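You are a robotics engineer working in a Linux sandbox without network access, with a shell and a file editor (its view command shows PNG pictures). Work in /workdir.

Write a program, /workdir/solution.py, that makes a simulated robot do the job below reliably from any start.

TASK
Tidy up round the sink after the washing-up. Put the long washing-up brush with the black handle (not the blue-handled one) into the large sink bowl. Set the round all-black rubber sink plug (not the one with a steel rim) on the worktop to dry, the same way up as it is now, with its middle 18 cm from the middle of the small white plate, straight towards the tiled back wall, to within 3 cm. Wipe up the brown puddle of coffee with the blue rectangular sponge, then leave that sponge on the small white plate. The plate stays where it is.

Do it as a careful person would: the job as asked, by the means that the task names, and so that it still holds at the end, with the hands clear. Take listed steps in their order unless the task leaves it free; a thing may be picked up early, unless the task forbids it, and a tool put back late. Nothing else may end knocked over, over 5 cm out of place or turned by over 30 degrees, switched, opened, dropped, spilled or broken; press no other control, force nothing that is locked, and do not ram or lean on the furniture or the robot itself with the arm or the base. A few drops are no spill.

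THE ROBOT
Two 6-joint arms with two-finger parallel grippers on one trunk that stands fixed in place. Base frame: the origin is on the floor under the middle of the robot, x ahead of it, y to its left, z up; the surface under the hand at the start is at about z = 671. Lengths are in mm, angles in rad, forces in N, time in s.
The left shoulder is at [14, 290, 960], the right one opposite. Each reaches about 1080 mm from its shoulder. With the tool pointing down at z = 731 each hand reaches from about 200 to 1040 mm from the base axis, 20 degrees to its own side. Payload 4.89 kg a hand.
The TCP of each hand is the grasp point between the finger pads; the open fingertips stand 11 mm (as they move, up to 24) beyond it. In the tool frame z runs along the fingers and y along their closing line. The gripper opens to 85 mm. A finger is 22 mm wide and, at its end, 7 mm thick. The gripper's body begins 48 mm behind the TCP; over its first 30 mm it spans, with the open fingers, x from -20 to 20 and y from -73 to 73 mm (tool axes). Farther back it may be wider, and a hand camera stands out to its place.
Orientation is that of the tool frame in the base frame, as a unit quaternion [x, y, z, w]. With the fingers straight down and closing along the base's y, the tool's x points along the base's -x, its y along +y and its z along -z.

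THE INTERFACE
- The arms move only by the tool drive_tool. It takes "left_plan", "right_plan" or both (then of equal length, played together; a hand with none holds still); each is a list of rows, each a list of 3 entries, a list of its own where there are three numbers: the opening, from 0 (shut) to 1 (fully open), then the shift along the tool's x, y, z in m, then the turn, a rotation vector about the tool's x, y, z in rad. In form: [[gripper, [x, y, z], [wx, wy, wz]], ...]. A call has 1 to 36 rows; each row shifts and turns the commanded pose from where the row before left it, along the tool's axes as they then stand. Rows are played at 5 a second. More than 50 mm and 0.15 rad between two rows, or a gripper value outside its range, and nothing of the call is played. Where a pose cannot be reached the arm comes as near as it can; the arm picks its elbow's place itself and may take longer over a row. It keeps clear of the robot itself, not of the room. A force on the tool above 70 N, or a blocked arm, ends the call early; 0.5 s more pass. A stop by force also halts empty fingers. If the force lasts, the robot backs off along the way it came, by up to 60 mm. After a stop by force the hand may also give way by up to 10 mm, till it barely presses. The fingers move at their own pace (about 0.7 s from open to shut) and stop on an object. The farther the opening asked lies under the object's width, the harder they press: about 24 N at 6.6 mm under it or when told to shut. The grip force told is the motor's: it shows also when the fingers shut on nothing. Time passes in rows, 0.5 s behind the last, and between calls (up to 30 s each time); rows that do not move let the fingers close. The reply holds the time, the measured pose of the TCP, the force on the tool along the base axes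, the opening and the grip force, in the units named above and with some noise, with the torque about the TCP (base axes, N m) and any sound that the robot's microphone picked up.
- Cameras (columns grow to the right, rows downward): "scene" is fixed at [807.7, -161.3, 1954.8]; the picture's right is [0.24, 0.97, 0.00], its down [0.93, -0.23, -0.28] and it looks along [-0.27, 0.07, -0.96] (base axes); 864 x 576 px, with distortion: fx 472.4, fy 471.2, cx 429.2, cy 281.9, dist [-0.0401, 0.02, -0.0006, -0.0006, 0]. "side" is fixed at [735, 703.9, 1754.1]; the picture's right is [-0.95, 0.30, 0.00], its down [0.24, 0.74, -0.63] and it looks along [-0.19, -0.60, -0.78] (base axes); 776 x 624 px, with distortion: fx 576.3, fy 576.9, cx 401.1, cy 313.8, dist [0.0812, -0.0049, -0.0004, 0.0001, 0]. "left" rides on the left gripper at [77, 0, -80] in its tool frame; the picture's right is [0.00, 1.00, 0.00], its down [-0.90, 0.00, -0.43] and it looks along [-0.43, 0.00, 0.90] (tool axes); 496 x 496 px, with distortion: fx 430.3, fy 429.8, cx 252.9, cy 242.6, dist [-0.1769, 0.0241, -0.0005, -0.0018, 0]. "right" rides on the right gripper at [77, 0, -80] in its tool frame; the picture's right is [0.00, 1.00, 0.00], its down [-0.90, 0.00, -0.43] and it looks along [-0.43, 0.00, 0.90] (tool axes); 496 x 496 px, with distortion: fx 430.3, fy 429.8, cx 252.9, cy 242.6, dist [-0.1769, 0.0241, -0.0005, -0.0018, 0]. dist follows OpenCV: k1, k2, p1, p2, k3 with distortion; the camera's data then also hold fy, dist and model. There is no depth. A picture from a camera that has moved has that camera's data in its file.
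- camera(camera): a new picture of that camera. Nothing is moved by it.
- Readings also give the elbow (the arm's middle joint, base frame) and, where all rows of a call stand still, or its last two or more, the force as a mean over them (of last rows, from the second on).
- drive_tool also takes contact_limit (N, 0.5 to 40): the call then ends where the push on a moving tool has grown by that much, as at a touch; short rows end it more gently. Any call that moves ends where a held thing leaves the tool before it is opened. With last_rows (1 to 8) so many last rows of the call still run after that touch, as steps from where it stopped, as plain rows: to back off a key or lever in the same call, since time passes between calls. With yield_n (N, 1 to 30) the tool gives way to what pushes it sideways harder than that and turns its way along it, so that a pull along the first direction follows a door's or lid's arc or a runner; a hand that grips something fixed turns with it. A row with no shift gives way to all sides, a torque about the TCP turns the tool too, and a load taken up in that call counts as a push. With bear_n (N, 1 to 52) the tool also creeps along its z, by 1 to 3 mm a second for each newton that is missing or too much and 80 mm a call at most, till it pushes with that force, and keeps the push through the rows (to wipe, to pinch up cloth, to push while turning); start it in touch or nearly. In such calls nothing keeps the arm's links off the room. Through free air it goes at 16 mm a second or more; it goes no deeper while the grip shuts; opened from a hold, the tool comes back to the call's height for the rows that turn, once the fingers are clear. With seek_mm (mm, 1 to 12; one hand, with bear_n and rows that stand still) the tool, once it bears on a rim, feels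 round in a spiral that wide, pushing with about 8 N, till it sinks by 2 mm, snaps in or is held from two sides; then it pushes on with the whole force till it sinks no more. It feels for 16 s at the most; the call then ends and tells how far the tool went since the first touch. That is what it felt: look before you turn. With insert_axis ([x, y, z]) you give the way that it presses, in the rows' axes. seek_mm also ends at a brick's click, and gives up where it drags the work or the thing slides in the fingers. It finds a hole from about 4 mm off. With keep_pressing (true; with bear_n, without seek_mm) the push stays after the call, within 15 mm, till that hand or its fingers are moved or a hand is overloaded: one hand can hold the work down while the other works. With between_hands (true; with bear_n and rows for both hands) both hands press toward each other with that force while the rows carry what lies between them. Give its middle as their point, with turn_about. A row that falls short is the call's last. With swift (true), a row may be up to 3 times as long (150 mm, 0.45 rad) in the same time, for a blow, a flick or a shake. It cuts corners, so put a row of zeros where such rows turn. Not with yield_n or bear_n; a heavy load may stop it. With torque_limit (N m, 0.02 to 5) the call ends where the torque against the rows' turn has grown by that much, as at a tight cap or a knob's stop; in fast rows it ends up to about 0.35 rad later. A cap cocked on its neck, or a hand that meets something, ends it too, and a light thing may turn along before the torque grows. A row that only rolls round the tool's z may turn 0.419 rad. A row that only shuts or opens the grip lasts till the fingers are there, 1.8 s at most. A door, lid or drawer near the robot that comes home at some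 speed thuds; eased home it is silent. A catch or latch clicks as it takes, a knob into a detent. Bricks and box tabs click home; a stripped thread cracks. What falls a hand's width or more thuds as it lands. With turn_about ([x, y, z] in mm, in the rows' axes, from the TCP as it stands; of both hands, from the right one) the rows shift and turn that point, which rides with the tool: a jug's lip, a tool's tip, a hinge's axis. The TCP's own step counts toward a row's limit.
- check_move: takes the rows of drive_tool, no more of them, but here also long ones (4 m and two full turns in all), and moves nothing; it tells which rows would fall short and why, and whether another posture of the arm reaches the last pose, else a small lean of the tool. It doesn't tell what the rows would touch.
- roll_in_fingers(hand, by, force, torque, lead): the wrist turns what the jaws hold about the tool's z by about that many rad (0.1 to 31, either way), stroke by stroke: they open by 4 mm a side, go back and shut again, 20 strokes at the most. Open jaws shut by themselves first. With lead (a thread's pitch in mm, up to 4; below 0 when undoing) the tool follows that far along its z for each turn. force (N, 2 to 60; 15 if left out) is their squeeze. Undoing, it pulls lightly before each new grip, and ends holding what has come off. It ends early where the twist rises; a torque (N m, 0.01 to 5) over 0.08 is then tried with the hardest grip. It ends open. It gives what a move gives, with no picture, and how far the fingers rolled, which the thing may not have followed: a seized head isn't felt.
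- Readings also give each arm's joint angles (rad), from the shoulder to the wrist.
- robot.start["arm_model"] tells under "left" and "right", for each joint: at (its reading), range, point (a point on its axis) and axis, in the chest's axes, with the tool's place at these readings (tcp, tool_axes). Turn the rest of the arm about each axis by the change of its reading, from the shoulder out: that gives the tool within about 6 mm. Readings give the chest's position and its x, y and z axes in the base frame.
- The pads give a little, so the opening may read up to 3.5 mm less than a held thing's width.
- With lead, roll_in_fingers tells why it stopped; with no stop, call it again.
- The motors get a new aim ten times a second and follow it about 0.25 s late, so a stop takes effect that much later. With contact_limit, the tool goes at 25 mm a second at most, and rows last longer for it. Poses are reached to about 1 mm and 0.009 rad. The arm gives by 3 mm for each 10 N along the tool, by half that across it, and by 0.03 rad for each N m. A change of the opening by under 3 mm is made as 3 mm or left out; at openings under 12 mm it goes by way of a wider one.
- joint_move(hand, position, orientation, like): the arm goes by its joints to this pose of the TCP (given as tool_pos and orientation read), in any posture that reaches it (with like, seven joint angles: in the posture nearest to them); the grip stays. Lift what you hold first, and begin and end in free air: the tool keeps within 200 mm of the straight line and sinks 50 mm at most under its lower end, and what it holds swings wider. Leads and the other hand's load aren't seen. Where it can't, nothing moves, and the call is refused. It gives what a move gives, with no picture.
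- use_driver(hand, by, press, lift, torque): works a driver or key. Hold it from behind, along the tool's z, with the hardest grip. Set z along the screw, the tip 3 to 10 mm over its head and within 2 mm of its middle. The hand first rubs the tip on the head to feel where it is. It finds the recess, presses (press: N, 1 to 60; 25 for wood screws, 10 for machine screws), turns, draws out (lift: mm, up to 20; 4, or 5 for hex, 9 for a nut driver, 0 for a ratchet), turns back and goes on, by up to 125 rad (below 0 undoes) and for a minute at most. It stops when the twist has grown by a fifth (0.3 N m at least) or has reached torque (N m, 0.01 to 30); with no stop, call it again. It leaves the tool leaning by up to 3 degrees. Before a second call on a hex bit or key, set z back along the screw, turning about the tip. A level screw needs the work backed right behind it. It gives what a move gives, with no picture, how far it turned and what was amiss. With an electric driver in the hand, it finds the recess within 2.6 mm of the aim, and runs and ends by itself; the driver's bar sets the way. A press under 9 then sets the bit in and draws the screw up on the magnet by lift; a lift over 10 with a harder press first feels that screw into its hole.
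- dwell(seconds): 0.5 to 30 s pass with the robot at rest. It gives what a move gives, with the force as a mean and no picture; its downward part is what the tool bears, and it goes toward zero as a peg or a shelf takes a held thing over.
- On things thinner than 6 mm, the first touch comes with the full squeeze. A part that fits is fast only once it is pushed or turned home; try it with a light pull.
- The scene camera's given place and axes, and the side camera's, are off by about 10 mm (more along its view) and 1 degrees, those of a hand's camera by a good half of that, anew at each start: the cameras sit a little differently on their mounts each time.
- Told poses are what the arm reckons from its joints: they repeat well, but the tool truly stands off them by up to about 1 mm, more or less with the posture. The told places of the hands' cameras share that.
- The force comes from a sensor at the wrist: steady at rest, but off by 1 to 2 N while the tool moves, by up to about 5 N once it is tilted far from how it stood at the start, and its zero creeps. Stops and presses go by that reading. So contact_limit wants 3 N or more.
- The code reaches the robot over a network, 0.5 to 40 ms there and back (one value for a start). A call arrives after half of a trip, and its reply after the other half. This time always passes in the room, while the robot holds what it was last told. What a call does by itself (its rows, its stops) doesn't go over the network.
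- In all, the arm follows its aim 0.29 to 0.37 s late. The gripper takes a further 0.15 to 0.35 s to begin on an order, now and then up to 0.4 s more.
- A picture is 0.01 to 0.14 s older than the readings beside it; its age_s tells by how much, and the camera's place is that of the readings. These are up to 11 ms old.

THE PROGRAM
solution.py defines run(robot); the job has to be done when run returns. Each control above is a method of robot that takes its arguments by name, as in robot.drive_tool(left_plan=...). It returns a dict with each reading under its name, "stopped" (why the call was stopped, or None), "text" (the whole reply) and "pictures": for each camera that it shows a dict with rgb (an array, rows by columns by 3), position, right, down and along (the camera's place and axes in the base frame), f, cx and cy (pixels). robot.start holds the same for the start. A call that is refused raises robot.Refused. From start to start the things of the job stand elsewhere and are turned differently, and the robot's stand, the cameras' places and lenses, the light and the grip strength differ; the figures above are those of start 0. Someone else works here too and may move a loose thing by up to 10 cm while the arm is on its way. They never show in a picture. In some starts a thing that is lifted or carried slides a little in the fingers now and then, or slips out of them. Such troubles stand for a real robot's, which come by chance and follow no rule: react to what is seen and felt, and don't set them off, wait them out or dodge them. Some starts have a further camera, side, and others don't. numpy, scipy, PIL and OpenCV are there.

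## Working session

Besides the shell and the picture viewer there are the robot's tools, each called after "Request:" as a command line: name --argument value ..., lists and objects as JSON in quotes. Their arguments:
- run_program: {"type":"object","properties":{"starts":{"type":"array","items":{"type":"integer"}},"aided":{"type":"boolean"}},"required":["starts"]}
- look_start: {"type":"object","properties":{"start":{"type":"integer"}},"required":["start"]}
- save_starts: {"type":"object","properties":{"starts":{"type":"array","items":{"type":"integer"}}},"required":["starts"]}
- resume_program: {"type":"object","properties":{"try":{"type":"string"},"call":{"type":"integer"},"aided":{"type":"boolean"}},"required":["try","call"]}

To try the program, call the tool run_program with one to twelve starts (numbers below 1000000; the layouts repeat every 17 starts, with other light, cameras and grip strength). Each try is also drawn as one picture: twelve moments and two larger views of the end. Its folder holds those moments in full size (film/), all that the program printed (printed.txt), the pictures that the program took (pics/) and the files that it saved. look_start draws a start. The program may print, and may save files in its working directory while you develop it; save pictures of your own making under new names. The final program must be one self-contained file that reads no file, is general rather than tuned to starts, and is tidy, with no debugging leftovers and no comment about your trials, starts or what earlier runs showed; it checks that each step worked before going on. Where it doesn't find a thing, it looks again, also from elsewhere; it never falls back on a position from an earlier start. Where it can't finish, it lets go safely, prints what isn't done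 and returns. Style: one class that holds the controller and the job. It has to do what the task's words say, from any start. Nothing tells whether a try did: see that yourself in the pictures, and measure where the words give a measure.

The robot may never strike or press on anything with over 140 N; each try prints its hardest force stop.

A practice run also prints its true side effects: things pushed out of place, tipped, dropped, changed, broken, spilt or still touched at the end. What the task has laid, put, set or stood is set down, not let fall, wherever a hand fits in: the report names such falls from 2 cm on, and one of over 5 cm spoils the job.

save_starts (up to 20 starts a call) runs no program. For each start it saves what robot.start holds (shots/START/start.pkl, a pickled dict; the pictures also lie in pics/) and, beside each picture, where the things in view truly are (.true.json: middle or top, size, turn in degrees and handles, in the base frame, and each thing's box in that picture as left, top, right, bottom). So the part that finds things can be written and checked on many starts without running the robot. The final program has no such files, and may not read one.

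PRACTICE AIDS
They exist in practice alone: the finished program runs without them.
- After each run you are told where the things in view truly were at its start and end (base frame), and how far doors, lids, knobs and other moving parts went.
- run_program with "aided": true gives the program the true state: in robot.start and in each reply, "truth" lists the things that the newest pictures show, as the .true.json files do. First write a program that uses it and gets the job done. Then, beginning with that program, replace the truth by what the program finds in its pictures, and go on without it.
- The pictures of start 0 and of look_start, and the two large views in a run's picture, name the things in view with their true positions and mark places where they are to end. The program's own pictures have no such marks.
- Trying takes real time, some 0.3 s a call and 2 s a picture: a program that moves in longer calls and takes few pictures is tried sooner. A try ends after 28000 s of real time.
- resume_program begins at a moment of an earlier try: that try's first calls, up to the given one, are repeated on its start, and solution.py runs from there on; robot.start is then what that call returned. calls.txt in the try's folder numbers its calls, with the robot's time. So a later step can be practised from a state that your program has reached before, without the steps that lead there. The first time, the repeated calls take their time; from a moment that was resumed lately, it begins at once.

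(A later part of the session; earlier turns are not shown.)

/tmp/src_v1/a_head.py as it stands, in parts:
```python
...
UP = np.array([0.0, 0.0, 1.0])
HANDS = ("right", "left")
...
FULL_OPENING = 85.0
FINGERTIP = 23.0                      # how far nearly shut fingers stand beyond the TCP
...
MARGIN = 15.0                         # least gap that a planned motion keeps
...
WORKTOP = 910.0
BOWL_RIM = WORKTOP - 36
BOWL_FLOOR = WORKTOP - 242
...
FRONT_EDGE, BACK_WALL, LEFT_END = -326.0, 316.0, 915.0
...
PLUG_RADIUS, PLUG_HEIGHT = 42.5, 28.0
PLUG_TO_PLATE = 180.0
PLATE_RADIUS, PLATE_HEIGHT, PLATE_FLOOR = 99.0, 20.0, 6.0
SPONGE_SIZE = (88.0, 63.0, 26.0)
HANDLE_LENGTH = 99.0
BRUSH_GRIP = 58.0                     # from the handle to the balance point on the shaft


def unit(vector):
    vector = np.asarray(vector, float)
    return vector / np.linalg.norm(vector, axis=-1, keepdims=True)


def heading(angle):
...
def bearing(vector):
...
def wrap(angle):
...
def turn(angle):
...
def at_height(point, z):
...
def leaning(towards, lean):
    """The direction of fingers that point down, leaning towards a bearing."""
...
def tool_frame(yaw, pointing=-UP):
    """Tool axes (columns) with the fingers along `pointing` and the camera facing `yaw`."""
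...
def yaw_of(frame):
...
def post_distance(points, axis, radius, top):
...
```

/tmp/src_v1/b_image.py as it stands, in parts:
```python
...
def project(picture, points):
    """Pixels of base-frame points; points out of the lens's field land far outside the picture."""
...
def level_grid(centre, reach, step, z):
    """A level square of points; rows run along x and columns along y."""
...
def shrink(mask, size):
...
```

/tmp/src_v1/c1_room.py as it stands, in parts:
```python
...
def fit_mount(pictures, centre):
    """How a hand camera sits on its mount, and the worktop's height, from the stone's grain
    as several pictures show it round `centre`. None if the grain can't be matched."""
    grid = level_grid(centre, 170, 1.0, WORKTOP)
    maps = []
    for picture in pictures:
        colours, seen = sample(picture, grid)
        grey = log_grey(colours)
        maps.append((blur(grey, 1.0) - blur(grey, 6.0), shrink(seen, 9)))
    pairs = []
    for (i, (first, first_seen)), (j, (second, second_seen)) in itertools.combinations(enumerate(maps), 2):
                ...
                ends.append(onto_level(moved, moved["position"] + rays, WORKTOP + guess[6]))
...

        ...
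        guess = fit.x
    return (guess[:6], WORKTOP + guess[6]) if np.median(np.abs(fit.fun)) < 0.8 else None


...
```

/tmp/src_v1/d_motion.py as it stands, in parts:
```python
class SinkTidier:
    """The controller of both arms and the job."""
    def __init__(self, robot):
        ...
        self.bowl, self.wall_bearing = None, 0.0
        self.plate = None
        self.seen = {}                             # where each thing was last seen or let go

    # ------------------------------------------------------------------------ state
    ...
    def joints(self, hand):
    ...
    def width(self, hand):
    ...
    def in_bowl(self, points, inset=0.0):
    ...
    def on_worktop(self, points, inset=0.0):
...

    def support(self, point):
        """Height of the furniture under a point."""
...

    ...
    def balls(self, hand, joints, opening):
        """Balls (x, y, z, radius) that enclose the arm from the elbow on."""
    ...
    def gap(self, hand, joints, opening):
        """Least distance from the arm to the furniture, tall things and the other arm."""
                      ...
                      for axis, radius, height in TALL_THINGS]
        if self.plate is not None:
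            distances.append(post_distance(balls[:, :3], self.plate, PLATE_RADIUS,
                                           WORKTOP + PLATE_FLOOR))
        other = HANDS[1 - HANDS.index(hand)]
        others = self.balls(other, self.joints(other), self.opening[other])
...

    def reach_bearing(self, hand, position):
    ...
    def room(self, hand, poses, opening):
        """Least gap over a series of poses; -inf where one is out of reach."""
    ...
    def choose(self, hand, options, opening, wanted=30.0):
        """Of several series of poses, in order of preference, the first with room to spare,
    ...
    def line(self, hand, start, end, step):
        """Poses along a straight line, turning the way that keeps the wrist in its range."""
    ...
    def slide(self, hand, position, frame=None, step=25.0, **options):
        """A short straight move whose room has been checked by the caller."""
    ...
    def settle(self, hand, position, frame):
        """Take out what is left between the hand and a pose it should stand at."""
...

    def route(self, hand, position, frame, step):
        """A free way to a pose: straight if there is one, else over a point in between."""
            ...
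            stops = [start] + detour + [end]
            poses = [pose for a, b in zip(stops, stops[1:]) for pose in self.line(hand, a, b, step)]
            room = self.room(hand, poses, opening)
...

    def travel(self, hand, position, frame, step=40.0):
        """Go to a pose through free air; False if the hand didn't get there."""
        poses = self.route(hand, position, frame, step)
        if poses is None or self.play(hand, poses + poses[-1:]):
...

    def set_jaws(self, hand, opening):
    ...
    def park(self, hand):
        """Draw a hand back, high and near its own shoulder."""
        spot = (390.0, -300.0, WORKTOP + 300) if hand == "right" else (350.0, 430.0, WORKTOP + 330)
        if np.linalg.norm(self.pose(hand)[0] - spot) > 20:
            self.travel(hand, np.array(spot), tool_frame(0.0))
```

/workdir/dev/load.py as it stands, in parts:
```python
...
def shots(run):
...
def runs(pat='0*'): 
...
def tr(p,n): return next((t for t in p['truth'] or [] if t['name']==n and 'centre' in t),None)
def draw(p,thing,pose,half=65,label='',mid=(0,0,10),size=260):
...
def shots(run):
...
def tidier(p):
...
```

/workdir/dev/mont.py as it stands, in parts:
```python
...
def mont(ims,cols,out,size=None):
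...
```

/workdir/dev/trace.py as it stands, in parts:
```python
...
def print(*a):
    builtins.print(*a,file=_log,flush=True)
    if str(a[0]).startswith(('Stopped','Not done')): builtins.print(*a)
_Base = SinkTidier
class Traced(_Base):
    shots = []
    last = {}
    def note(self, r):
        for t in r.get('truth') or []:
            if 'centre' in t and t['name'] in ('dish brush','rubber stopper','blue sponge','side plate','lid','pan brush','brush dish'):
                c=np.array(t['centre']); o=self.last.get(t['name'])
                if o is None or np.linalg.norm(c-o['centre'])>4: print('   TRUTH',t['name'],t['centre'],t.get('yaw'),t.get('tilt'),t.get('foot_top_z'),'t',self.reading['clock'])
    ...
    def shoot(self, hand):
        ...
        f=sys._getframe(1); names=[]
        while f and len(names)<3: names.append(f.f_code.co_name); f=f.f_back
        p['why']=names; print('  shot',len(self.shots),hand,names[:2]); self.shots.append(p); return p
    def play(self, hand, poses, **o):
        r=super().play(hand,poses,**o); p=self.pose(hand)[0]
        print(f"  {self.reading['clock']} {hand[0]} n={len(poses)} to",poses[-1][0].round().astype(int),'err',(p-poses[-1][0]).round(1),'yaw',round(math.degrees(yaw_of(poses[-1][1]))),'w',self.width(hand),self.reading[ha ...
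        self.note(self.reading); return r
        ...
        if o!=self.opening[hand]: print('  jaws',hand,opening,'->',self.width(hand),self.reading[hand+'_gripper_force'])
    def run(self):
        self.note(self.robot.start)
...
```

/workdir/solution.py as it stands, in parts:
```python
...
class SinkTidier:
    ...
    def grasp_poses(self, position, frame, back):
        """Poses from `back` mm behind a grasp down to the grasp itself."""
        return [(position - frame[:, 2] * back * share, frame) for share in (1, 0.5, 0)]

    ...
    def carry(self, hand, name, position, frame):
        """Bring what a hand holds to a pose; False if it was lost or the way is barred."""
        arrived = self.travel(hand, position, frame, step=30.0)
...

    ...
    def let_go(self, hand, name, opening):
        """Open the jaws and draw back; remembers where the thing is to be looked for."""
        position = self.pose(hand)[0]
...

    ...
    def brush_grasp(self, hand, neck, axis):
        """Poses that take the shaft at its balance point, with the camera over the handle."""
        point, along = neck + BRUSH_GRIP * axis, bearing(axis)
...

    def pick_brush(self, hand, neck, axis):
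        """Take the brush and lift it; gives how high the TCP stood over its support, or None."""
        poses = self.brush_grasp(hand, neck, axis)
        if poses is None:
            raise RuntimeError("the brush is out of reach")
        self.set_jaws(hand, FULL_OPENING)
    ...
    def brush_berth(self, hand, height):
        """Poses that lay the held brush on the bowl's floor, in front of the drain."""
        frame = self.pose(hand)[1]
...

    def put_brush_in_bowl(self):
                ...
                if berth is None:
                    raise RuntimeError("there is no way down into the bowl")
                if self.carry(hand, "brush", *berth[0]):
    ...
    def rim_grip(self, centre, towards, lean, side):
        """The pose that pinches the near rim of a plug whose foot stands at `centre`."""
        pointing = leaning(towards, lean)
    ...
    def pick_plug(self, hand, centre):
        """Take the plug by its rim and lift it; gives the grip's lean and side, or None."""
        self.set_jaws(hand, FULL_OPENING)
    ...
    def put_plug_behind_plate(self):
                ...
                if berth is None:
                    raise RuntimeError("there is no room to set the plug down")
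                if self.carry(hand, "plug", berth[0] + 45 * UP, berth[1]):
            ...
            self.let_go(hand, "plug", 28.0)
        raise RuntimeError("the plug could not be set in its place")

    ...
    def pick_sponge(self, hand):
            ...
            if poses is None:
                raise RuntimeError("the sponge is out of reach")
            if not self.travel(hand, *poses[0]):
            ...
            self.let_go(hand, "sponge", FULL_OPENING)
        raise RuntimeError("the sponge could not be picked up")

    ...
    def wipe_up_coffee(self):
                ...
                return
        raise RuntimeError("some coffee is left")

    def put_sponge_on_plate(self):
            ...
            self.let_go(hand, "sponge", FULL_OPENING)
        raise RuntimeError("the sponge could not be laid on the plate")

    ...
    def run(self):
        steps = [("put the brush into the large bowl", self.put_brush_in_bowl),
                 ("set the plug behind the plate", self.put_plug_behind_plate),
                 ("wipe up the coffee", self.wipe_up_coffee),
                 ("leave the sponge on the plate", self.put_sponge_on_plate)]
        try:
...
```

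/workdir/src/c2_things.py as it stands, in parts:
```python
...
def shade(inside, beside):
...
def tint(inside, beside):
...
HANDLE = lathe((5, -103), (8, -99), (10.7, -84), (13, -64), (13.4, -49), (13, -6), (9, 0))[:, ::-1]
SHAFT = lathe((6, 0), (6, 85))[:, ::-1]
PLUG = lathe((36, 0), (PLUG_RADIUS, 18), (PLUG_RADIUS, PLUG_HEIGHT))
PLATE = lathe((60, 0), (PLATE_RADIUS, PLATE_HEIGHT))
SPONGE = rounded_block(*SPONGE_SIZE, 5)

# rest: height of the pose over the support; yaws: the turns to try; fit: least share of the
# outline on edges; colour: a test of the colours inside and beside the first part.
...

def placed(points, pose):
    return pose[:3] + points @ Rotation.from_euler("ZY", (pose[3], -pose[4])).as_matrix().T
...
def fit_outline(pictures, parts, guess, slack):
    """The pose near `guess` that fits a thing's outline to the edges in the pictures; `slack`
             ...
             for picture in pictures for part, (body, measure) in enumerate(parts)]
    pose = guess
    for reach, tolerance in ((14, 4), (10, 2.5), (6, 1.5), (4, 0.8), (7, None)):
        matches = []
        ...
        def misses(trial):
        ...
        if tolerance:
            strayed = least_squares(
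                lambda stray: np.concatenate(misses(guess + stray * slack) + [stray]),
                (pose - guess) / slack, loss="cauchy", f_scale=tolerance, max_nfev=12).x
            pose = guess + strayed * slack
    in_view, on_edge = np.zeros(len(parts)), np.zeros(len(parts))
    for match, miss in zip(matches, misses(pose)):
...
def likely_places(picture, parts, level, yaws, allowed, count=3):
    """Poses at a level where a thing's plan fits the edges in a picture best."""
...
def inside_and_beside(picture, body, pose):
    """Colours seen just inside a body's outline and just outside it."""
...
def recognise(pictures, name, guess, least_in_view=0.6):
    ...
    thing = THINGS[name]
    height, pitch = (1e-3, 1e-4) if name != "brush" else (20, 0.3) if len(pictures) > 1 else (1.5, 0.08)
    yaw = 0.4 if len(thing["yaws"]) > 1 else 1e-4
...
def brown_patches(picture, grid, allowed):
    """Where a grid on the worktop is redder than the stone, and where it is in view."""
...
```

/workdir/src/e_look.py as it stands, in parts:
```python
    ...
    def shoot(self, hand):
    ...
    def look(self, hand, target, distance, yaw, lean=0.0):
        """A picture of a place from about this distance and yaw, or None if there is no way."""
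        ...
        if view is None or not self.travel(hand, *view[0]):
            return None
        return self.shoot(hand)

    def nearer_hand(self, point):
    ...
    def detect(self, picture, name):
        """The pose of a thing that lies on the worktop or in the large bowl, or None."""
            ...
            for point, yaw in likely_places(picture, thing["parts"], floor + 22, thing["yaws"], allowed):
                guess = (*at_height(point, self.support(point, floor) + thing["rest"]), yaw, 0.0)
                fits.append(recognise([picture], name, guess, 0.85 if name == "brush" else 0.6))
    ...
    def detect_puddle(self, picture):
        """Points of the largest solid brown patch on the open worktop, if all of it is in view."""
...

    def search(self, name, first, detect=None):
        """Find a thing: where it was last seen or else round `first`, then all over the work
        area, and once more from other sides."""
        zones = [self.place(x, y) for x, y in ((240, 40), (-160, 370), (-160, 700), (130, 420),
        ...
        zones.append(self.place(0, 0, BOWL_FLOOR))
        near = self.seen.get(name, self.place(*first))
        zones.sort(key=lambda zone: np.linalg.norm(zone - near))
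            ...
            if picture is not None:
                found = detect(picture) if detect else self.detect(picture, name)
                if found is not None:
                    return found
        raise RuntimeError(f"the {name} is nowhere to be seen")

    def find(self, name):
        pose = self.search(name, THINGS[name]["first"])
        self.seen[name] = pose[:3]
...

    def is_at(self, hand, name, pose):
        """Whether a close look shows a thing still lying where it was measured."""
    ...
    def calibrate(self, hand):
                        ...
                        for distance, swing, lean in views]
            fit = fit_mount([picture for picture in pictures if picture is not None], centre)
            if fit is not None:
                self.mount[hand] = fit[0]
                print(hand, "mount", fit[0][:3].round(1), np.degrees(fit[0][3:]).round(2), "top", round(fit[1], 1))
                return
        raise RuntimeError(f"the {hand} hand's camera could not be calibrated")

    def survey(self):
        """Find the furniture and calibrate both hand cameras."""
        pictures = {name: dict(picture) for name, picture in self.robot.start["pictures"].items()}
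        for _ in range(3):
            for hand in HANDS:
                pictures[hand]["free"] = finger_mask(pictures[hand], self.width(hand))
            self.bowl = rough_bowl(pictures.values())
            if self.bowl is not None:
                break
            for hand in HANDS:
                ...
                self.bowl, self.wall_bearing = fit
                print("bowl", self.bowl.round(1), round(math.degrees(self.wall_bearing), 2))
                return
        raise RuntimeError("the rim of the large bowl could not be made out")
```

```bash
cd /workdir && python - <<'E'
s=open('src/c2_things.py').read()
a=s.index("# rest: height of the pose"); b=s.index("def placed(")
s=s[:a]+'''# rest: height of the pose over the support; slack: how far height, yaw and pitch may stray in a
# fit; colour: a test of the colours inside and beside the first part.
THINGS = {
    "brush": {"parts": [(HANDLE, darkness), (SHAFT, lightness)], "rest": 22, "slack": (1.5, 0.4, 0.08),
              "yaws": np.arange(48) * math.pi / 24,
              "colour": lambda *bands: shade(*bands) < 0.35 and tint(*bands) < 0.25},
    "plug": {"parts": [(PLUG, darkness)], "rest": 0, "slack": (0, 0, 0), "yaws": [0.0],
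             "colour": lambda *bands: shade(*bands) < 0.2},
    "plate": {"parts": [(PLATE, lightness)], "rest": 0, "slack": (0, 0, 0), "yaws": [0.0],
              "colour": lambda *bands: shade(*bands) > 1.0},
    "sponge": {"parts": [(SPONGE, blueness)], "rest": 0, "slack": (3, 0.4, 0),
               "yaws": np.arange(12) * math.pi / 12, "colour": lambda *bands: tint(*bands) > 0.15},
}


'''+s[b:]
a=s.index("    height, pitch = (1e-3"); b=s.index("        return None\n    bands")
s=s[:a]+'''    slack = np.r_[30, 30, thing["slack"]] + 1e-4
    if len(pictures) > 1:
        slack[[2, 4]] = 20, 0.3
    elif guess[2] < BOWL_RIM:
        slack[2] = 4
    pose, in_view, on_edge = fit_outline(pictures, thing["parts"], guess, slack)
    if in_view[0] < least_in_view or on_edge[0] < 0.57:
'''+s[b:]
open('src/c2_things.py','w').write(s)

s=open('src/e_look.py').read()
s=s.replace('self.support(point, floor) + thing["rest"]','floor + thing["rest"]')
s=s.replace("def search(self, name, first, detect=None):","def find(self, name):")
s=s.replace('''"""Find a thing: where it was last seen or else round `first`, then all over the work
        area, and once more from other sides."""''','''"""Look for a thing where it was last seen, then all over the work area, from several sides."""''')
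s=s.replace("near = self.seen.get(name, self.place(*first))","near = self.seen.get(name, self.place(*FIRST_LOOK[name]))")
s=s.replace('''                found = detect(picture) if detect else self.detect(picture, name)
                if found is not None:
                    return found
''','''                found = self.detect_puddle(picture) if name == "coffee" else self.detect(picture, name)
                if found is not None:
                    self.seen[name] = np.atleast_2d(found).mean(0)[:3]
                    return found
''')
a=s.index("    def find(self, name):\n        pose = self.search"); b=s.index("    def is_at(")
s=s[:a]+s[b:]
s=s.replace('''                print(hand, "mount", fit[0][:3].round(1), np.degrees(fit[0][3:]).round(2), "top", round(fit[1], 1))\n''','')
s=s.replace('''                print("bowl", self.bowl.round(1), round(math.degrees(self.wall_bearing), 2))\n''','')
s=s.replace('''            fit = fit_mount([picture for picture in pictures if picture is not None], centre)
            if fit is not None:
                self.mount[hand] = fit[0]
''','''            mount = fit_mount([picture for picture in pictures if picture is not None], centre)
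            if mount is not None:
                self.mount[hand] = mount
''')
open('src/e_look.py','w').write(s)

s=open('src/c1_room.py').read()
s=s.replace('''"""How a hand camera sits on its mount, and the worktop's height, from the stone's grain
    as several pictures show it round `centre`. None if the grain can't be matched."""''','''"""How a hand camera sits on its mount, from the stone's grain as several pictures show it
    round `centre`. None if the grain can't be matched."""''')
s=s.replace("return (guess[:6], WORKTOP + guess[6]) if","return guess[:6] if")
open('src/c1_room.py','w').write(s)

s=open('src/a_head.py').read()
s=s.replace('''

PLUG_RADIUS''','''
FIRST_LOOK = {"brush": (240, 70), "plug": (240, -40), "plate": (-170, 640),
              "sponge": (-170, 370), "coffee": (-130, 370)}

PLUG_RADIUS''',1).replace("HANDLE_LENGTH = 99.0\n","")
s=s.replace('''def unit(vector):''','''def other_than(hand):
    return HANDS[1 - HANDS.index(hand)]


def unit(vector):''')
open('src/a_head.py','w').write(s)

s=open('src/d_motion.py').read()
s=s.replace("other = HANDS[1 - HANDS.index(hand)]","other = other_than(hand)")
s=s.replace('''    def support(self, point):''','''    def open_worktop(self, points):
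        """The worktop without the strip along the wall, where things stand."""
        return self.on_worktop(points, 3) & (self.local(points)[..., 0] < BACK_WALL - 140)

    def support(self, point):''')
s=s.replace('''        """Draw a hand back, high and near its own shoulder."""''','''        """Draw an empty hand back, high and near its own shoulder."""''')
s=s.replace("        if np.linalg.norm(self.pose(hand)[0] - spot) > 20:","        if self.load[hand] is None and np.linalg.norm(self.pose(hand)[0] - spot) > 20:")
s=s.replace('''        self.plate = None
        self.seen = {}                             # where each thing was last seen or let go''','''        self.seen = {}                             # where each thing was last seen or let go
        self.puddle = None                         # the points that the coffee covered''')
s=s.replace('''        if self.plate is not None:
            distances.append(post_distance(balls[:, :3], self.plate, PLATE_RADIUS,
                                           WORKTOP + PLATE_FLOOR))''','''        if "plate" in self.seen:
            distances.append(post_distance(balls[:, :3], self.seen["plate"], PLATE_RADIUS,
                                           WORKTOP + PLATE_FLOOR))''')
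open('src/d_motion.py','w').write(s)
E
cat > src/f_job.py <<'E'

    # ------------------------------------------------------------------------ handling

    def grasp_poses(self, position, frame, back):
        """Poses from `back` mm behind a grasp down to the grasp itself."""
        return [(position - frame[:, 2] * back * share, frame) for share in (1, 0.5, 0)]

    def go_in(self, hand, name, pose, position, frame):
        """Feel the way to a grasp; backs out and gives False if the thing has been moved or
        something is in the way."""
        if self.is_at(hand, name, pose):
            if not self.slide(hand, position, frame, step=4.0, contact_limit=5):
                self.settle(hand, position, frame)
            if np.linalg.norm(self.pose(hand)[0] - position) < 3:
                return True
        self.back_out(hand)
        return False

    def back_out(self, hand):
        position, frame = self.pose(hand)
        self.slide(hand, position - frame[:, 2] * 70)

    def take(self, hand, balls):
        """Note what a hand holds as balls (middle in the base frame, radius) round it."""
        position, frame = self.pose(hand)
        self.load[hand] = np.array([(*(middle - position) @ frame, radius) for middle, radius in balls])

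    def holds(self, hand):
        if self.opening[hand] > 0:
            return float(self.reading[hand + "_gripper_force"]) > 2.0
        return self.width(hand) > 5.0

    def carry(self, hand, position, frame):
        """Bring what a hand holds to a pose; False if it slipped out on the way."""
        for _ in range(3):
            if not self.holds(hand):
                return False
            if self.travel(hand, position, frame):
                return self.holds(hand)
        raise RuntimeError("the way is barred")

    def lower(self, hand, z):
        """Lower a hand till its load stands, which is expected with the TCP at z. A load that
        hangs askew touches sooner and is pressed level."""
        position = self.pose(hand)[0]
        if position[2] > z + 90:
            self.slide(hand, at_height(position, z + 80), step=30.0)
        for limit in (4, 9, 14):
            touched = self.holds(hand) and self.slide(hand, at_height(position, z - 20), step=4.0,
                                                      contact_limit=limit)
            if not touched or self.pose(hand)[0][2] < z + 14:
                break

    def let_go(self, hand, name, opening):
        """Open the jaws and draw back; remembers where the thing is to be looked for."""
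        position = self.pose(hand)[0]
        self.seen[name] = at_height(position, self.support(position))
        self.load[hand] = None
        self.set_jaws(hand, opening)
        if position[2] < self.support(position) + 70:
            self.back_out(hand)

    def draw_clear(self, hand):
        """Move a lifted load away from whatever stands next to it, towards the bowl's middle
        as far as there is room."""
        start = self.pose(hand)

        def merit(end):
            poses = self.line(hand, start, end, 15.0)
            return (self.room(hand, poses, self.opening[hand])
                    + 0.3 * min(self.room(hand, poses[-1:], self.opening[hand]), 2 * MARGIN)
                    - 0.1 * np.linalg.norm(self.local(end[0])[:2]))

        if self.holds(hand) and self.gap(hand, self.joints(hand), self.opening[hand]) < 2 * MARGIN:
            ends = [(start[0] + 75 * heading(angle) + 25 * UP, start[1])
                    for angle in np.arange(0, 2 * math.pi, math.pi / 12)]
            self.slide(hand, *max(ends, key=merit))

    # ------------------------------------------------------------------------ the brush

    def brush_grasp(self, hand, brush):
        """Poses that take the shaft at its balance point, with the camera over the handle."""
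        point, along = placed(np.array([BRUSH_GRIP, 0, 0]), brush), brush[3]
        ahead = self.reach_bearing(hand, point)
        across = min((along + math.pi / 2, along - math.pi / 2), key=lambda a: abs(wrap(a - ahead)))
        leans = (0.44, 0.3, 0.55, 0.15, 0.0, -0.2) if self.support(point) == WORKTOP else (0, 0.25, -0.25)
        options = []
        for facing, lean in itertools.product((along, along + math.pi), leans):
            pointing = leaning(across, lean)
            closing = unit(np.cross(pointing, point - brush[:3]))
            closing *= np.sign(closing @ tool_frame(facing, pointing)[:, 1])
            frame = np.c_[np.cross(closing, pointing), closing, pointing]
            lowest = point[2] + FINGERTIP * pointing[2] - 25 * abs(closing[2])
            rise = max(0.0, self.support(point) + 4 - lowest)
            options.append(self.grasp_poses(point + pointing * rise / pointing[2], frame, 90))
        return self.choose(hand, options, 36.0, wanted=MARGIN + 3)

    def measure_brush(self, hand, brush, hover):
        """The brush's pose from two close views, or None if it is no longer there."""
        position, frame = hover
        position = position - 20 * frame[:, 2] - 40 * heading(brush[3]) * np.sign(-frame[:, 0] @ heading(brush[3]))
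        aside = [[(position - 30 * frame[:, 2] + 20 * UP + side * 45 * frame[:, 1], frame)] for side in (1, -1)]
        pictures = []
        for view in (self.choose(hand, aside, FULL_OPENING, wanted=100), [(position, frame)]):
            if view is None or not self.travel(hand, *view[0]):
                return None
            pictures.append(self.shoot(hand))
        fits = [recognise(pictures, "brush", brush + (0, 0, rise, 0, 0), 0.4) for rise in (0, 15, -10)]
        return max(filter(None, fits), key=lambda fit: fit[1], default=(None,))[0]

    def pick_brush(self, hand, brush):
        """Take the brush and lift it; gives how high the TCP stood over its support, or None."""
        poses = self.brush_grasp(hand, brush)
        if poses is None:
            raise RuntimeError("the brush is out of reach")
        brush = self.measure_brush(hand, brush, poses[0])
        poses = None if brush is None else self.brush_grasp(hand, brush)
        if poses is None:
            return None
        self.set_jaws(hand, 36.0)
        if not (self.travel(hand, *poses[1]) and self.go_in(hand, "brush", brush, *poses[2])):
            return None
        self.set_jaws(hand, 0.0)
        position, frame = self.pose(hand)
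        if not 7 < self.width(hand) < 30:
            self.let_go(hand, "brush", 36.0)
            return None
        middles = placed(np.array([(-95, 0, 0), (-50, 0, 0), (0, 0, 0), (105, 0, 0), (180, -15, -25)]), brush)
        self.take(hand, zip(middles, (13, 13, 13, 13, 34)))
        self.slide(hand, position + 40 * UP - 8 * frame[:, 2] * (1, 1, 0), step=12.0)
        return position[2] - self.support(position)

    def brush_berth(self, hand, height):
        """Poses that lay the held brush on the bowl's floor, in front of the drain."""
        frame = self.pose(hand)[1]
        along = bearing(frame @ (self.load[hand][3, :3] - self.load[hand][0, :3]))
        spins = [wrap(self.wall_bearing + side * math.pi / 2 + skew - along)
                 for side in (1, -1) for skew in (0.1, 0.35, -0.2)]
        heights = (WORKTOP + 90, WORKTOP - 20, WORKTOP - 110, BOWL_FLOOR + height + 45)
        options = [[(self.place(x, 0, z), turn(spin) @ attitude) for z in heights]
                   for spin in sorted(spins, key=abs) for attitude in (frame, tool_frame(yaw_of(frame)))
                   for x in (-65, -45)]
        berth = self.choose(hand, options, self.width(hand), wanted=MARGIN + 3)
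        if berth is None:
            raise RuntimeError("there is no way down into the bowl")
        return berth

    def put_brush_in_bowl(self):
        hand = "right"
        for _ in range(7):
            brush = self.find("brush")
            if brush[2] < BOWL_RIM:
                return
            height = self.pick_brush(hand, brush)
            if height is None:
                continue
            self.draw_clear(hand)
            if self.holds(hand) and self.carry(hand, *self.brush_berth(hand, height)[0]):
                self.lower(hand, BOWL_FLOOR + height)
            self.let_go(hand, "brush", 45.0)
        raise RuntimeError("the brush could not be picked up and kept hold of")

    # ------------------------------------------------------------------------ the plug

    def rim_grip(self, centre, towards, lean, side):
        """The pose that pinches the near rim of a plug whose foot stands at `centre`."""
        pointing = leaning(towards, lean)
        tip = centre - 33 * heading(towards) + (16 - 7 * math.sin(lean)) * UP
        return tip - FINGERTIP * pointing, tool_frame(towards + side * math.pi / 2, pointing)

    def best_rim_grip(self, hand, centre, leans=(0.52, 0.38, 0.15), sides=(1, -1)):
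        """The most natural way to hold a plug at a place, (towards, lean, side), or None."""
        ahead = self.reach_bearing(hand, centre)
        swings = sorted(np.arange(-10, 11) * 0.3, key=abs)
        grips = [(ahead + swing, lean, side) for lean in leans for swing in swings for side in sides]
        options = [self.grasp_poses(*self.rim_grip(centre, *grip), 70) for grip in grips]
        poses = self.choose(hand, options, 28.0, wanted=MARGIN + 4)
        return next((grip for grip, option in zip(grips, options) if option is poses), None)

    def pick_plug(self, hand, plug):
        """Take the plug by its rim and lift it; gives the grip's lean and side, or None."""
        grip = self.best_rim_grip(hand, plug[:3])
        if grip is None:
            raise RuntimeError("the plug is out of reach")
        position, frame = self.rim_grip(plug[:3], *grip)
        self.set_jaws(hand, FULL_OPENING)
        if not self.travel(hand, position - 110 * frame[:, 2] + 15 * heading(grip[0]), frame):
            return None
        fit = recognise([self.shoot(hand)], "plug", plug)
        if fit is None:
            return None
        plug = fit[0]
        position, frame = self.rim_grip(plug[:3], *grip)
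        self.set_jaws(hand, 28.0)
        if not (self.travel(hand, position - 35 * frame[:, 2], frame)
                and self.go_in(hand, "plug", plug, position, frame)):
            return None
        self.set_jaws(hand, 0.0)
        if not 9 < self.width(hand) < 17:
            self.let_go(hand, "plug", 28.0)
            return None
        self.take(hand, [(plug[:3] + 14 * UP + 25 * heading(k * math.pi / 3), 20) for k in range(6)])
        self.slide(hand, position + 45 * UP - 12 * frame[:, 2] * (1, 1, 0), step=12.0)
        return grip[1:]

    def plug_berth(self, hand, goal, lean, side):
        """The pose that sets the plug down at its goal, or else where the other hand can go on."""
        for spot in [goal] + [self.place(x, y) for x, y in ((50, 380), (30, 340), (80, 440))]:
            load, self.load[hand] = self.load[hand], None
            grip = self.best_rim_grip(hand, spot, (lean,), (side,))
            self.load[hand] = load
            if grip is not None:
                position, frame = self.rim_grip(spot, *grip)
                if self.route(hand, position + 45 * UP, frame) is not None:
                    return position, frame
        raise RuntimeError("there is no room to set the plug down")

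    def put_plug_behind_plate(self):
        self.find("plate")
        for _ in range(9):
            plug = self.find("plug")
            goal = self.seen["plate"] + PLUG_TO_PLATE * heading(self.wall_bearing)
            if np.linalg.norm(plug[:3] - goal) < 12:
                return
            hand = self.nearer_hand(plug[:3])
            self.park(other_than(hand))
            grip = self.pick_plug(hand, plug)
            if grip is None:
                continue
            self.draw_clear(hand)
            if self.holds(hand):
                position, frame = self.plug_berth(hand, goal, *grip)
                if self.carry(hand, position + 45 * UP, frame):
                    self.lower(hand, position[2])
            self.let_go(hand, "plug", 28.0)
        raise RuntimeError("the plug could not be set in its place")

    # ------------------------------------------------------------------------ the sponge

    def pick_sponge(self, hand):
        """Take the sponge across its width and lift it."""
        for _ in range(6):
            sponge = self.find("sponge")
            facings = sorted((sponge[3], sponge[3] + math.pi),
                             key=lambda a: abs(wrap(a - self.wall_bearing + math.pi / 2)))
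            self.park(other_than(hand))
            poses = self.choose(hand, [self.grasp_poses(sponge[:3] + SPONGE_GRIP * UP, tool_frame(facing), 110)
                                       for facing in facings], FULL_OPENING, wanted=MARGIN)
            if poses is None:
                raise RuntimeError("the sponge is out of reach")
            self.set_jaws(hand, FULL_OPENING)
            fit = recognise([self.shoot(hand)], "sponge", sponge) if self.travel(hand, *poses[0]) else None
            if fit is None:
                continue
            sponge, facing = fit[0], yaw_of(poses[0][1])
            frame = tool_frame(facing + wrap(2 * (sponge[3] - facing)) / 2)
            position = at_height(sponge, max(sponge[2], self.support(sponge[:3])) + SPONGE_GRIP)
            self.slide(hand, position + 35 * UP, frame)
            if not self.go_in(hand, "sponge", sponge, position, frame):
                continue
            self.set_jaws(hand, 42.0)
            self.take(hand, [(position + frame @ (x, y, 14), 12) for x in (-30, 30) for y in (-18, 18)])
            self.slide(hand, position + 50 * UP, step=15.0)
            if self.holds(hand):
                return
            self.let_go(hand, "sponge", FULL_OPENING)
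        raise RuntimeError("the sponge could not be picked up")

    def strokes(self, coffee):
        """Corners of overlapping strokes over the coffee, towards the wall and back, clear of
        the plate."""
        local = self.local(coffee)
        low, high = local.min(0), local.max(0)
        inset = min(SPONGE_SIZE[0] / 2 - 20, (high[1] - low[1]) / 2)
        first, last = low[1] + inset, high[1] - inset
        lanes = np.linspace(first, last, math.ceil((last - first) / 35) + 1)
        ends = [low[0] - 25, high[0] + 25]
        corners = np.array([self.place(x, y) for k, y in enumerate(lanes)
                            for x in (ends[::-1] if k % 2 else ends)])
        away = corners - self.seen["plate"]
        too_near = np.maximum(PLATE_RADIUS + 55 - np.linalg.norm(away, axis=1, keepdims=True), 0)
        return corners + too_near * unit(away)

    def wipe(self, hand, coffee):
        """Wipe over the coffee and lift the sponge again; False if it slipped out."""
        corners = self.strokes(coffee)
        frame = tool_frame(min((self.wall_bearing + math.pi / 2, self.wall_bearing - math.pi / 2),
                               key=lambda a: abs(wrap(a - yaw_of(self.pose(hand)[1])))))
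        if not self.carry(hand, corners[0] + (SPONGE_GRIP + 45) * UP, frame):
            return False
        self.lower(hand, WORKTOP + SPONGE_GRIP)
        for corner in corners[1:]:
            z = self.pose(hand)[0][2]
            if not self.holds(hand) or self.slide(hand, at_height(corner, z), frame, step=14.0, bear_n=5):
                break
        self.slide(hand, self.pose(hand)[0] + 55 * UP, step=15.0)
        return self.holds(hand)

    def coffee_left(self, hand):
        """The points in and round the puddle's place that are still brown."""
        centre = self.puddle.mean(0)
        grid = level_grid(centre, 150, 1.5, WORKTOP)
        reach = np.linalg.norm(self.puddle - centre, axis=1).max() + 30
        place = (np.linalg.norm(grid - centre, axis=2) < reach) & self.open_worktop(grid)
        for swing in (0.0, 1.2, -1.2):
            picture = self.look(hand, centre, 340, self.wall_bearing + swing)
            if picture is not None:
                brown, seen = brown_patches(picture, grid, self.open_worktop(grid))
                if seen[place].mean() > 0.97:
                    return grid[shrink(brown, 2) & place]
        raise RuntimeError("the puddle's place could not be seen")

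    def over_plate(self, hand):
        """Bring the sponge over the plate; False if it slipped out."""
        height = (PLATE_FLOOR + SPONGE_GRIP + 45) * UP
        return self.carry(hand, self.seen["plate"] + height, tool_frame(yaw_of(self.pose(hand)[1])))

    def wipe_up_coffee(self):
        hand = "left"
        if self.puddle is None:
            coffee = self.puddle = self.find("coffee")
        else:
            coffee = self.coffee_left(hand)
        for _ in range(7):
            if len(coffee) < 10:
                return
            self.park(other_than(hand))
            if self.load[hand] is None:
                self.pick_sponge(hand)
            if self.wipe(hand, coffee) and self.over_plate(hand):
                coffee = self.coffee_left(other_than(hand))
            else:
                self.let_go(hand, "sponge", FULL_OPENING)
        raise RuntimeError("some coffee is left")

    def put_sponge_on_plate(self):
        hand = "left"
        for _ in range(6):
            if self.load[hand] is None:
                if np.linalg.norm((self.find("sponge") - self.find("plate"))[:2]) < 30:
                    return
                self.pick_sponge(hand)
            if self.over_plate(hand):
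                self.lower(hand, WORKTOP + PLATE_FLOOR + SPONGE_GRIP)
            self.let_go(hand, "sponge", FULL_OPENING)
        raise RuntimeError("the sponge could not be laid on the plate")

    # ------------------------------------------------------------------------ the job

    def come_to_rest(self):
        """Set down whatever is still held and draw both hands back."""
        for hand in HANDS:
            if self.load[hand] is not None:
                position, frame = self.pose(hand)
                if self.holds(hand):
                    self.travel(hand, self.place(0, 400, WORKTOP + 90), frame)
                    position = self.pose(hand)[0]
                    self.slide(hand, at_height(position, WORKTOP + 10), step=4.0, contact_limit=4)
                self.let_go(hand, "load", FULL_OPENING if self.opening[hand] else 30.0)
            if self.bowl is not None:
                self.park(hand)

    def run(self):
        """Each step begins and ends by looking, so a second round checks that all still holds."""
        steps = {"put the brush into the large bowl": self.put_brush_in_bowl,
                 "set the plug behind the plate": self.put_plug_behind_plate,
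                 "wipe up the coffee": self.wipe_up_coffee,
                 "leave the sponge on the plate": self.put_sponge_on_plate}
        undone = list(steps)
        try:
            self.survey()
            for name, step in 2 * list(steps.items()):
                if name not in undone:
                    undone.append(name)
                step()
                undone.remove(name)
            print("The job is done.")
        except (RuntimeError, self.robot.Refused) as reason:
            print(f"Stopped: {reason}. Not done: {'; '.join(undone)}.")
        self.come_to_rest()


def run(robot):
    SinkTidier(robot).run()
E
python - <<'E'
s=open('/workdir/src/a_head.py').read()
s=s.replace('''BRUSH_GRIP = 58.0''','''SPONGE_GRIP = 27.0                    # height of the TCP over the sponge's foot
BRUSH_GRIP = 58.0''')
open('/workdir/src/a_head.py','w').write(s)
s=open('/workdir/src/d_motion.py').read()
s=s.replace("def route(self, hand, position, frame, step):","def route(self, hand, position, frame):").replace("self.line(hand, a, b, step)]","self.line(hand, a, b, 40.0)]")
s=s.replace("def travel(self, hand, position, frame, step=40.0):","def travel(self, hand, position, frame):").replace("self.route(hand, position, frame, step)","self.route(hand, position, frame)")
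open('/workdir/src/d_motion.py','w').write(s)
s=open('/workdir/dev/trace.py').read()
s=s.replace("    def run(self):",'''    def survey(self):
        super().survey()
        for h in HANDS: print(h,"mount",self.mount[h][:3].round(1),np.degrees(self.mount[h][3:]).round(2))
        print("bowl",self.bowl.round(1),round(math.degrees(self.wall_bearing),2))
    def find(self,name):
        r=super().find(name); print('  FOUND',name,r.round(2) if r.ndim==1 else (len(r),r.min(0).round(),r.max(0).round())); return r
    def coffee_left(self,hand):
        r=super().coffee_left(hand); print('  COFFEE left',len(r)); return r
    def run(self):''')
s=s.replace("_Base = SinkTidier\n",'''_Base = SinkTidier
_recognise=recognise
def recognise(pictures,name,guess,*a):
    import sys
    r=_recognise(pictures,name,guess,*a); who=sys._getframe(1).f_code.co_name
    if who!='detect': print('  FIT',who,name,None if r is None else (r[0].round(2).tolist(),round(r[1],2)))
    return r
''').replace("('Stopped','Not done')","('Stopped','Not done','The job')").replace("while f and len(names)<3","while f and len(names)<4")
open('/workdir/dev/trace.py','w').write(s)
E
cat > /tmp/t4.py <<'E'
exec(open('/workdir/dev/load.py').read())
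TN={'plug':'rubber stopper','plate':'side plate','sponge':'blue sponge','brush':'dish brush'}
names=sys.argv[1].split(',')
for name in names:
  E=[];n=0
  for r in runs(sys.argv[2] if len(sys.argv)>2 else '0*'):
    for p in shots(r):
        if not p['cal'] or p['load']: continue
        if name=='brush' and p['why'][0]!='look': continue
        s=tidier(p); n+=1
        if name=='coffee':
            f=s.detect_puddle(p); u=project(p,s.place(-111,300)); vis=(u>80).all() and (u<400).all()
            if f is not None: l=s.local(f); E.append([*l.min(0)[:2],*l.max(0)[:2]])
            if f is None and vis: print('none',p['id'],p['why'][:3],round(p['clock']))
            continue
        t=tr(p,TN[name]); c=None if t is None else np.array(t['centre'])
        if t and name=='brush': c=c+turn(math.radians(t['yaw']+90))@([8.2,-57,0])
        f=s.detect(p,name)
        if f is not None:
            if c is None or np.linalg.norm((f[:3]-c)[:2])>15: print('FALSE',name,p['id'],f.round(1),c)
            else: E.append(f[:3]-c)
        elif c is not None:
            u=project(p,c)
            if (u>70).all() and (u<426).all() and p['free'][int(u[1]),int(u[0])]: print('miss',name,p['id'],p['why'][0],u.round())
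  E=np.array(E); print(name,n,'found',len(E),E.mean(0).round(1),E.std(0).round(1),E.min(0).round(),E.max(0).round())
E
(python /tmp/t4.py plug,plate,coffee > /tmp/o1) & python /tmp/t4.py sponge,brush > /tmp/o2; wait; cat /tmp/o1 /tmp/o2
```

```text
FALSE plug 006_start1#14 [ 760.2 -273.3  608.     0.    -0. ] [ 945. -339.  924.]
FALSE plug 007_start3#14 [ 655.4 -323.2  614.5   -0.    -0. ] [ 845. -389.  924.]
FALSE plug 007_start3#20 [ 663.3 -345.6  595.3   -0.    -0. ] [709. 401. 924.]
FALSE plug 007_start5#14 [ 704.9 -274.4  614.9   -0.    -0. ] [ 895. -339.  924.]
miss plug 007_start5#19 look [204. 143.]
FALSE plug 007_start5#23 [ 713.1 -294.8  594.8   -0.    -0. ] [636. 437. 924.]
FALSE plug 007_start5#24 [ 720.2 -300.8  587.5    0.    -0. ] [636. 437. 924.]
FALSE plug 007_start6#14 [ 704.7 -223.3  612.1    0.    -0. ] [ 895. -289.  924.]
FALSE plug 007_start6#23 [ 713.9 -246.9  592.     0.    -0. ] [671. 558. 924.]
FALSE plug 007_start6#24 [ 722.9 -254.2  580.2   -0.    -0. ] [671. 558. 924.]
FALSE plug 007_start7#14 [ 703.8 -272.2  614.3   -0.    -0. ] [ 895. -339.  924.]
FALSE plug 007_start7#20 [ 720.1 -302.7  586.6   -0.    -0. ] [586. 395. 924.]
FALSE plug 007_start7#21 [ 725.1 -305.1  583.3    0.    -0. ] [586. 395. 924.]
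FALSE plug 008_start10#14 [ 704.  -325.1  612.5    0.    -0. ] [ 895. -389.  924.]
FALSE plug 008_start10#20 [ 712.8 -347.3  594.3   -0.    -0. ] [591. 229. 924.]
FALSE plug 008_start10#21 [ 719.7 -352.6  584.8    0.    -0. ] [591. 229. 924.]
FALSE plug 008_start12#14 [ 759.7 -274.3  607.2   -0.    -0. ] [ 945. -339.  924.]
FALSE plug 008_start12#21 [ 767.9 -300.8  589.3   -0.    -0. ] [687. 421. 924.]
FALSE plug 008_start13#14 [ 705.6 -271.5  612.    -0.    -0. ] [ 895. -339.  924.]
FALSE plug 008_start14#14 [ 714.4 -322.9  601.2    0.    -0. ] [ 895. -389.  924.]
FALSE plug 008_start14#20 [ 719.8 -352.1  586.6    0.    -0. ] [600. 283. 924.]
FALSE plug 008_start15#14 [ 702.8 -222.2  617.2   -0.     0. ] [ 895. -289.  924.]
miss plug 008_start15#18 pick_plug [171. 247.]
FALSE plug 008_start15#23 [ 723.5 -253.2  582.1    0.    -0. ] [689. 479. 924.]
FALSE plug 008_start15#24 [ 727.7 -257.   578.2    0.    -0. ] [689. 479. 924.]
FALSE plug 008_start8#14 [ 703.  -322.9  614.3   -0.    -0. ] [ 895. -389.  924.]
plug 249 found 114 [ -0.6   0.3 -14. ] [0.9 0.8 0. ] [ -4.  -3. -14.] [  2.   2. -14.]
miss plate 006_start1#21 look [390.  74.]
FALSE plate 008_start15#14 [ 523.  -162.4  680.3   -0.     0. ] [508. 480. 920.]
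plate 249 found 42 [ -0.3  -0.4 -10. ] [0.6 0.6 0. ] [ -1.  -2. -10.] [  2.   1. -10.]
coffee 249 found 30 [-155.5  251.2  -74.3  352.2] [2.5 2.9 2.2 1.8] [-159.  246.  -79.  348.] [-150.  257.  -70.  355.]
FALSE sponge 008_start9#14 [898.1 -87.3 910.4   1.5  -0. ] [380.   0. 923.]
sponge 249 found 83 [  0.4   0.4 -12.6] [0.8 0.7 2. ] [ -1.  -1. -16.] [ 2.  2. -8.]
FALSE brush 006_start1#25 [3.3730e+02 2.6410e+02 1.0546e+03 4.8000e+00 6.0000e-01] [ 610.83312309 -206.70938406  691.        ]
FALSE brush 007_start2#20 [ 4.799e+02 -8.320e+01  7.550e+02  1.700e+00  2.000e-01] [ 510.83312309 -207.70938406  691.        ]
FALSE brush 007_start5#23 [ 5.331e+02 -1.008e+02  7.427e+02  1.800e+00  3.000e-01] [ 559.83237557 -207.61630766  691.        ]
FALSE brush 007_start5#24 [ 5.505e+02 -1.943e+02  7.120e+02  4.900e+00 -2.000e-01] [ 559.83237557 -207.61630766  691.        ]
FALSE brush 007_start6#19 [ 5.475e+02 -1.414e+02  7.167e+02  5.000e+00 -1.000e-01] [ 549.8 -157.   690. ]
FALSE brush 007_start6#24 [ 5.275e+02 -8.570e+01  6.885e+02  1.800e+00 -2.000e-01] [ 549.8 -157.   690. ]
FALSE brush 007_start7#20 [ 5.534e+02 -1.953e+02  7.188e+02  4.700e+00  5.000e-01] [ 562.83312309 -208.70938406  691.        ]
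FALSE brush 008_start10#20 [ 5.484e+02 -2.406e+02  7.235e+02  4.700e+00  5.000e-01] [ 559.83312309 -255.70938406  691.        ]
FALSE brush 008_start12#21 [ 6.020e+02 -1.931e+02  7.090e+02  4.900e+00 -1.000e-01] [ 610.83015605 -205.54071089  691.        ]
FALSE brush 008_start13#23 [ 5.472e+02 -1.915e+02  7.227e+02  4.700e+00  4.000e-01] [ 557.82676983 -207.48261678  691.        ]
FALSE brush 008_start15#19 [ 5.473e+02 -1.391e+02  7.255e+02  5.000e+00 -2.000e-01] [ 548.80646173 -158.15179111  690.        ]
FALSE brush 008_start15#24 [ 5.292e+02 -9.010e+01  6.882e+02  1.800e+00 -1.000e-01] [ 548.80646173 -158.15179111  690.        ]
FALSE brush 008_start8#20 [ 5.473e+02 -2.409e+02  7.246e+02  4.700e+00  4.000e-01] [ 558.83237557 -256.61630766  691.        ]
brush 135 found 50 [-2.   2.3  3. ] [ 4.7  3.8 10.6] [ -9.  -3. -21.] [ 8. 12. 26.]
```

```bash
cd /workdir && python - <<'E'
s=open('src/c2_things.py').read()
s=s.replace('''            strayed = least_squares(
                lambda stray: np.concatenate(misses(guess + stray * slack) + [stray]),
                (pose - guess) / slack, loss="cauchy", f_scale=tolerance, max_nfev=12).x
            pose = guess + strayed * slack
''','''            strayed = least_squares(lambda stray: np.concatenate(misses(guess + stray * slack) + [stray]),
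                                    strayed, bounds=(-3, 3), loss="cauchy", f_scale=tolerance, max_nfev=15).x
            pose = guess + strayed * slack
''').replace("    pose = guess\n","    pose, strayed = guess, np.zeros(5)\n")
open('src/c2_things.py','w').write(s)
E
cat > /tmp/t5.py <<'E'
exec(open('/workdir/dev/load.py').read())
ims=[]
for id,name in (('007_start5#19','plug'),('008_start15#18','plug'),('007_start5#14','plug'),('008_start9#14','sponge')):
    r,i=id.split('#'); p=shots(r)[int(i)]; s=tidier(p); th=THINGS[name]; k=0
    for floor,al in ((WORKTOP,lambda g:s.on_worktop(g,-10)),(BOWL_FLOOR,lambda g:s.in_bowl(g,20))):
        if (floor<900)!=(id=='007_start5#14'): continue
        for pt,yaw in likely_places(p,th['parts'],floor+22,th['yaws'],al):
            g=np.array((*at_height(pt,floor),yaw,0)); sl=np.r_[30,30,th['slack']]+1e-4
            if floor<900: sl[2]=4
            pose,v,a=fit_outline([p],th['parts'],g,sl); b=inside_and_beside(p,th['parts'][0][0],pose)
            ims.append(draw(p,th['parts'],g,half=80,label='guess'));ims.append(draw(p,th['parts'],pose,half=80,label=f"{v[0]:.2f} {a[0]:.2f} {shade(*b):.2f} {tint(*b):.2f} z{pose[2]:.0f}")); k+=2
    while len(ims)%6: ims.append(np.zeros((260,260,3),np.uint8))
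mont(ims,6,'/workdir/dev/m0.png')
E
python /tmp/t5.py
```

```text
(no output)
```

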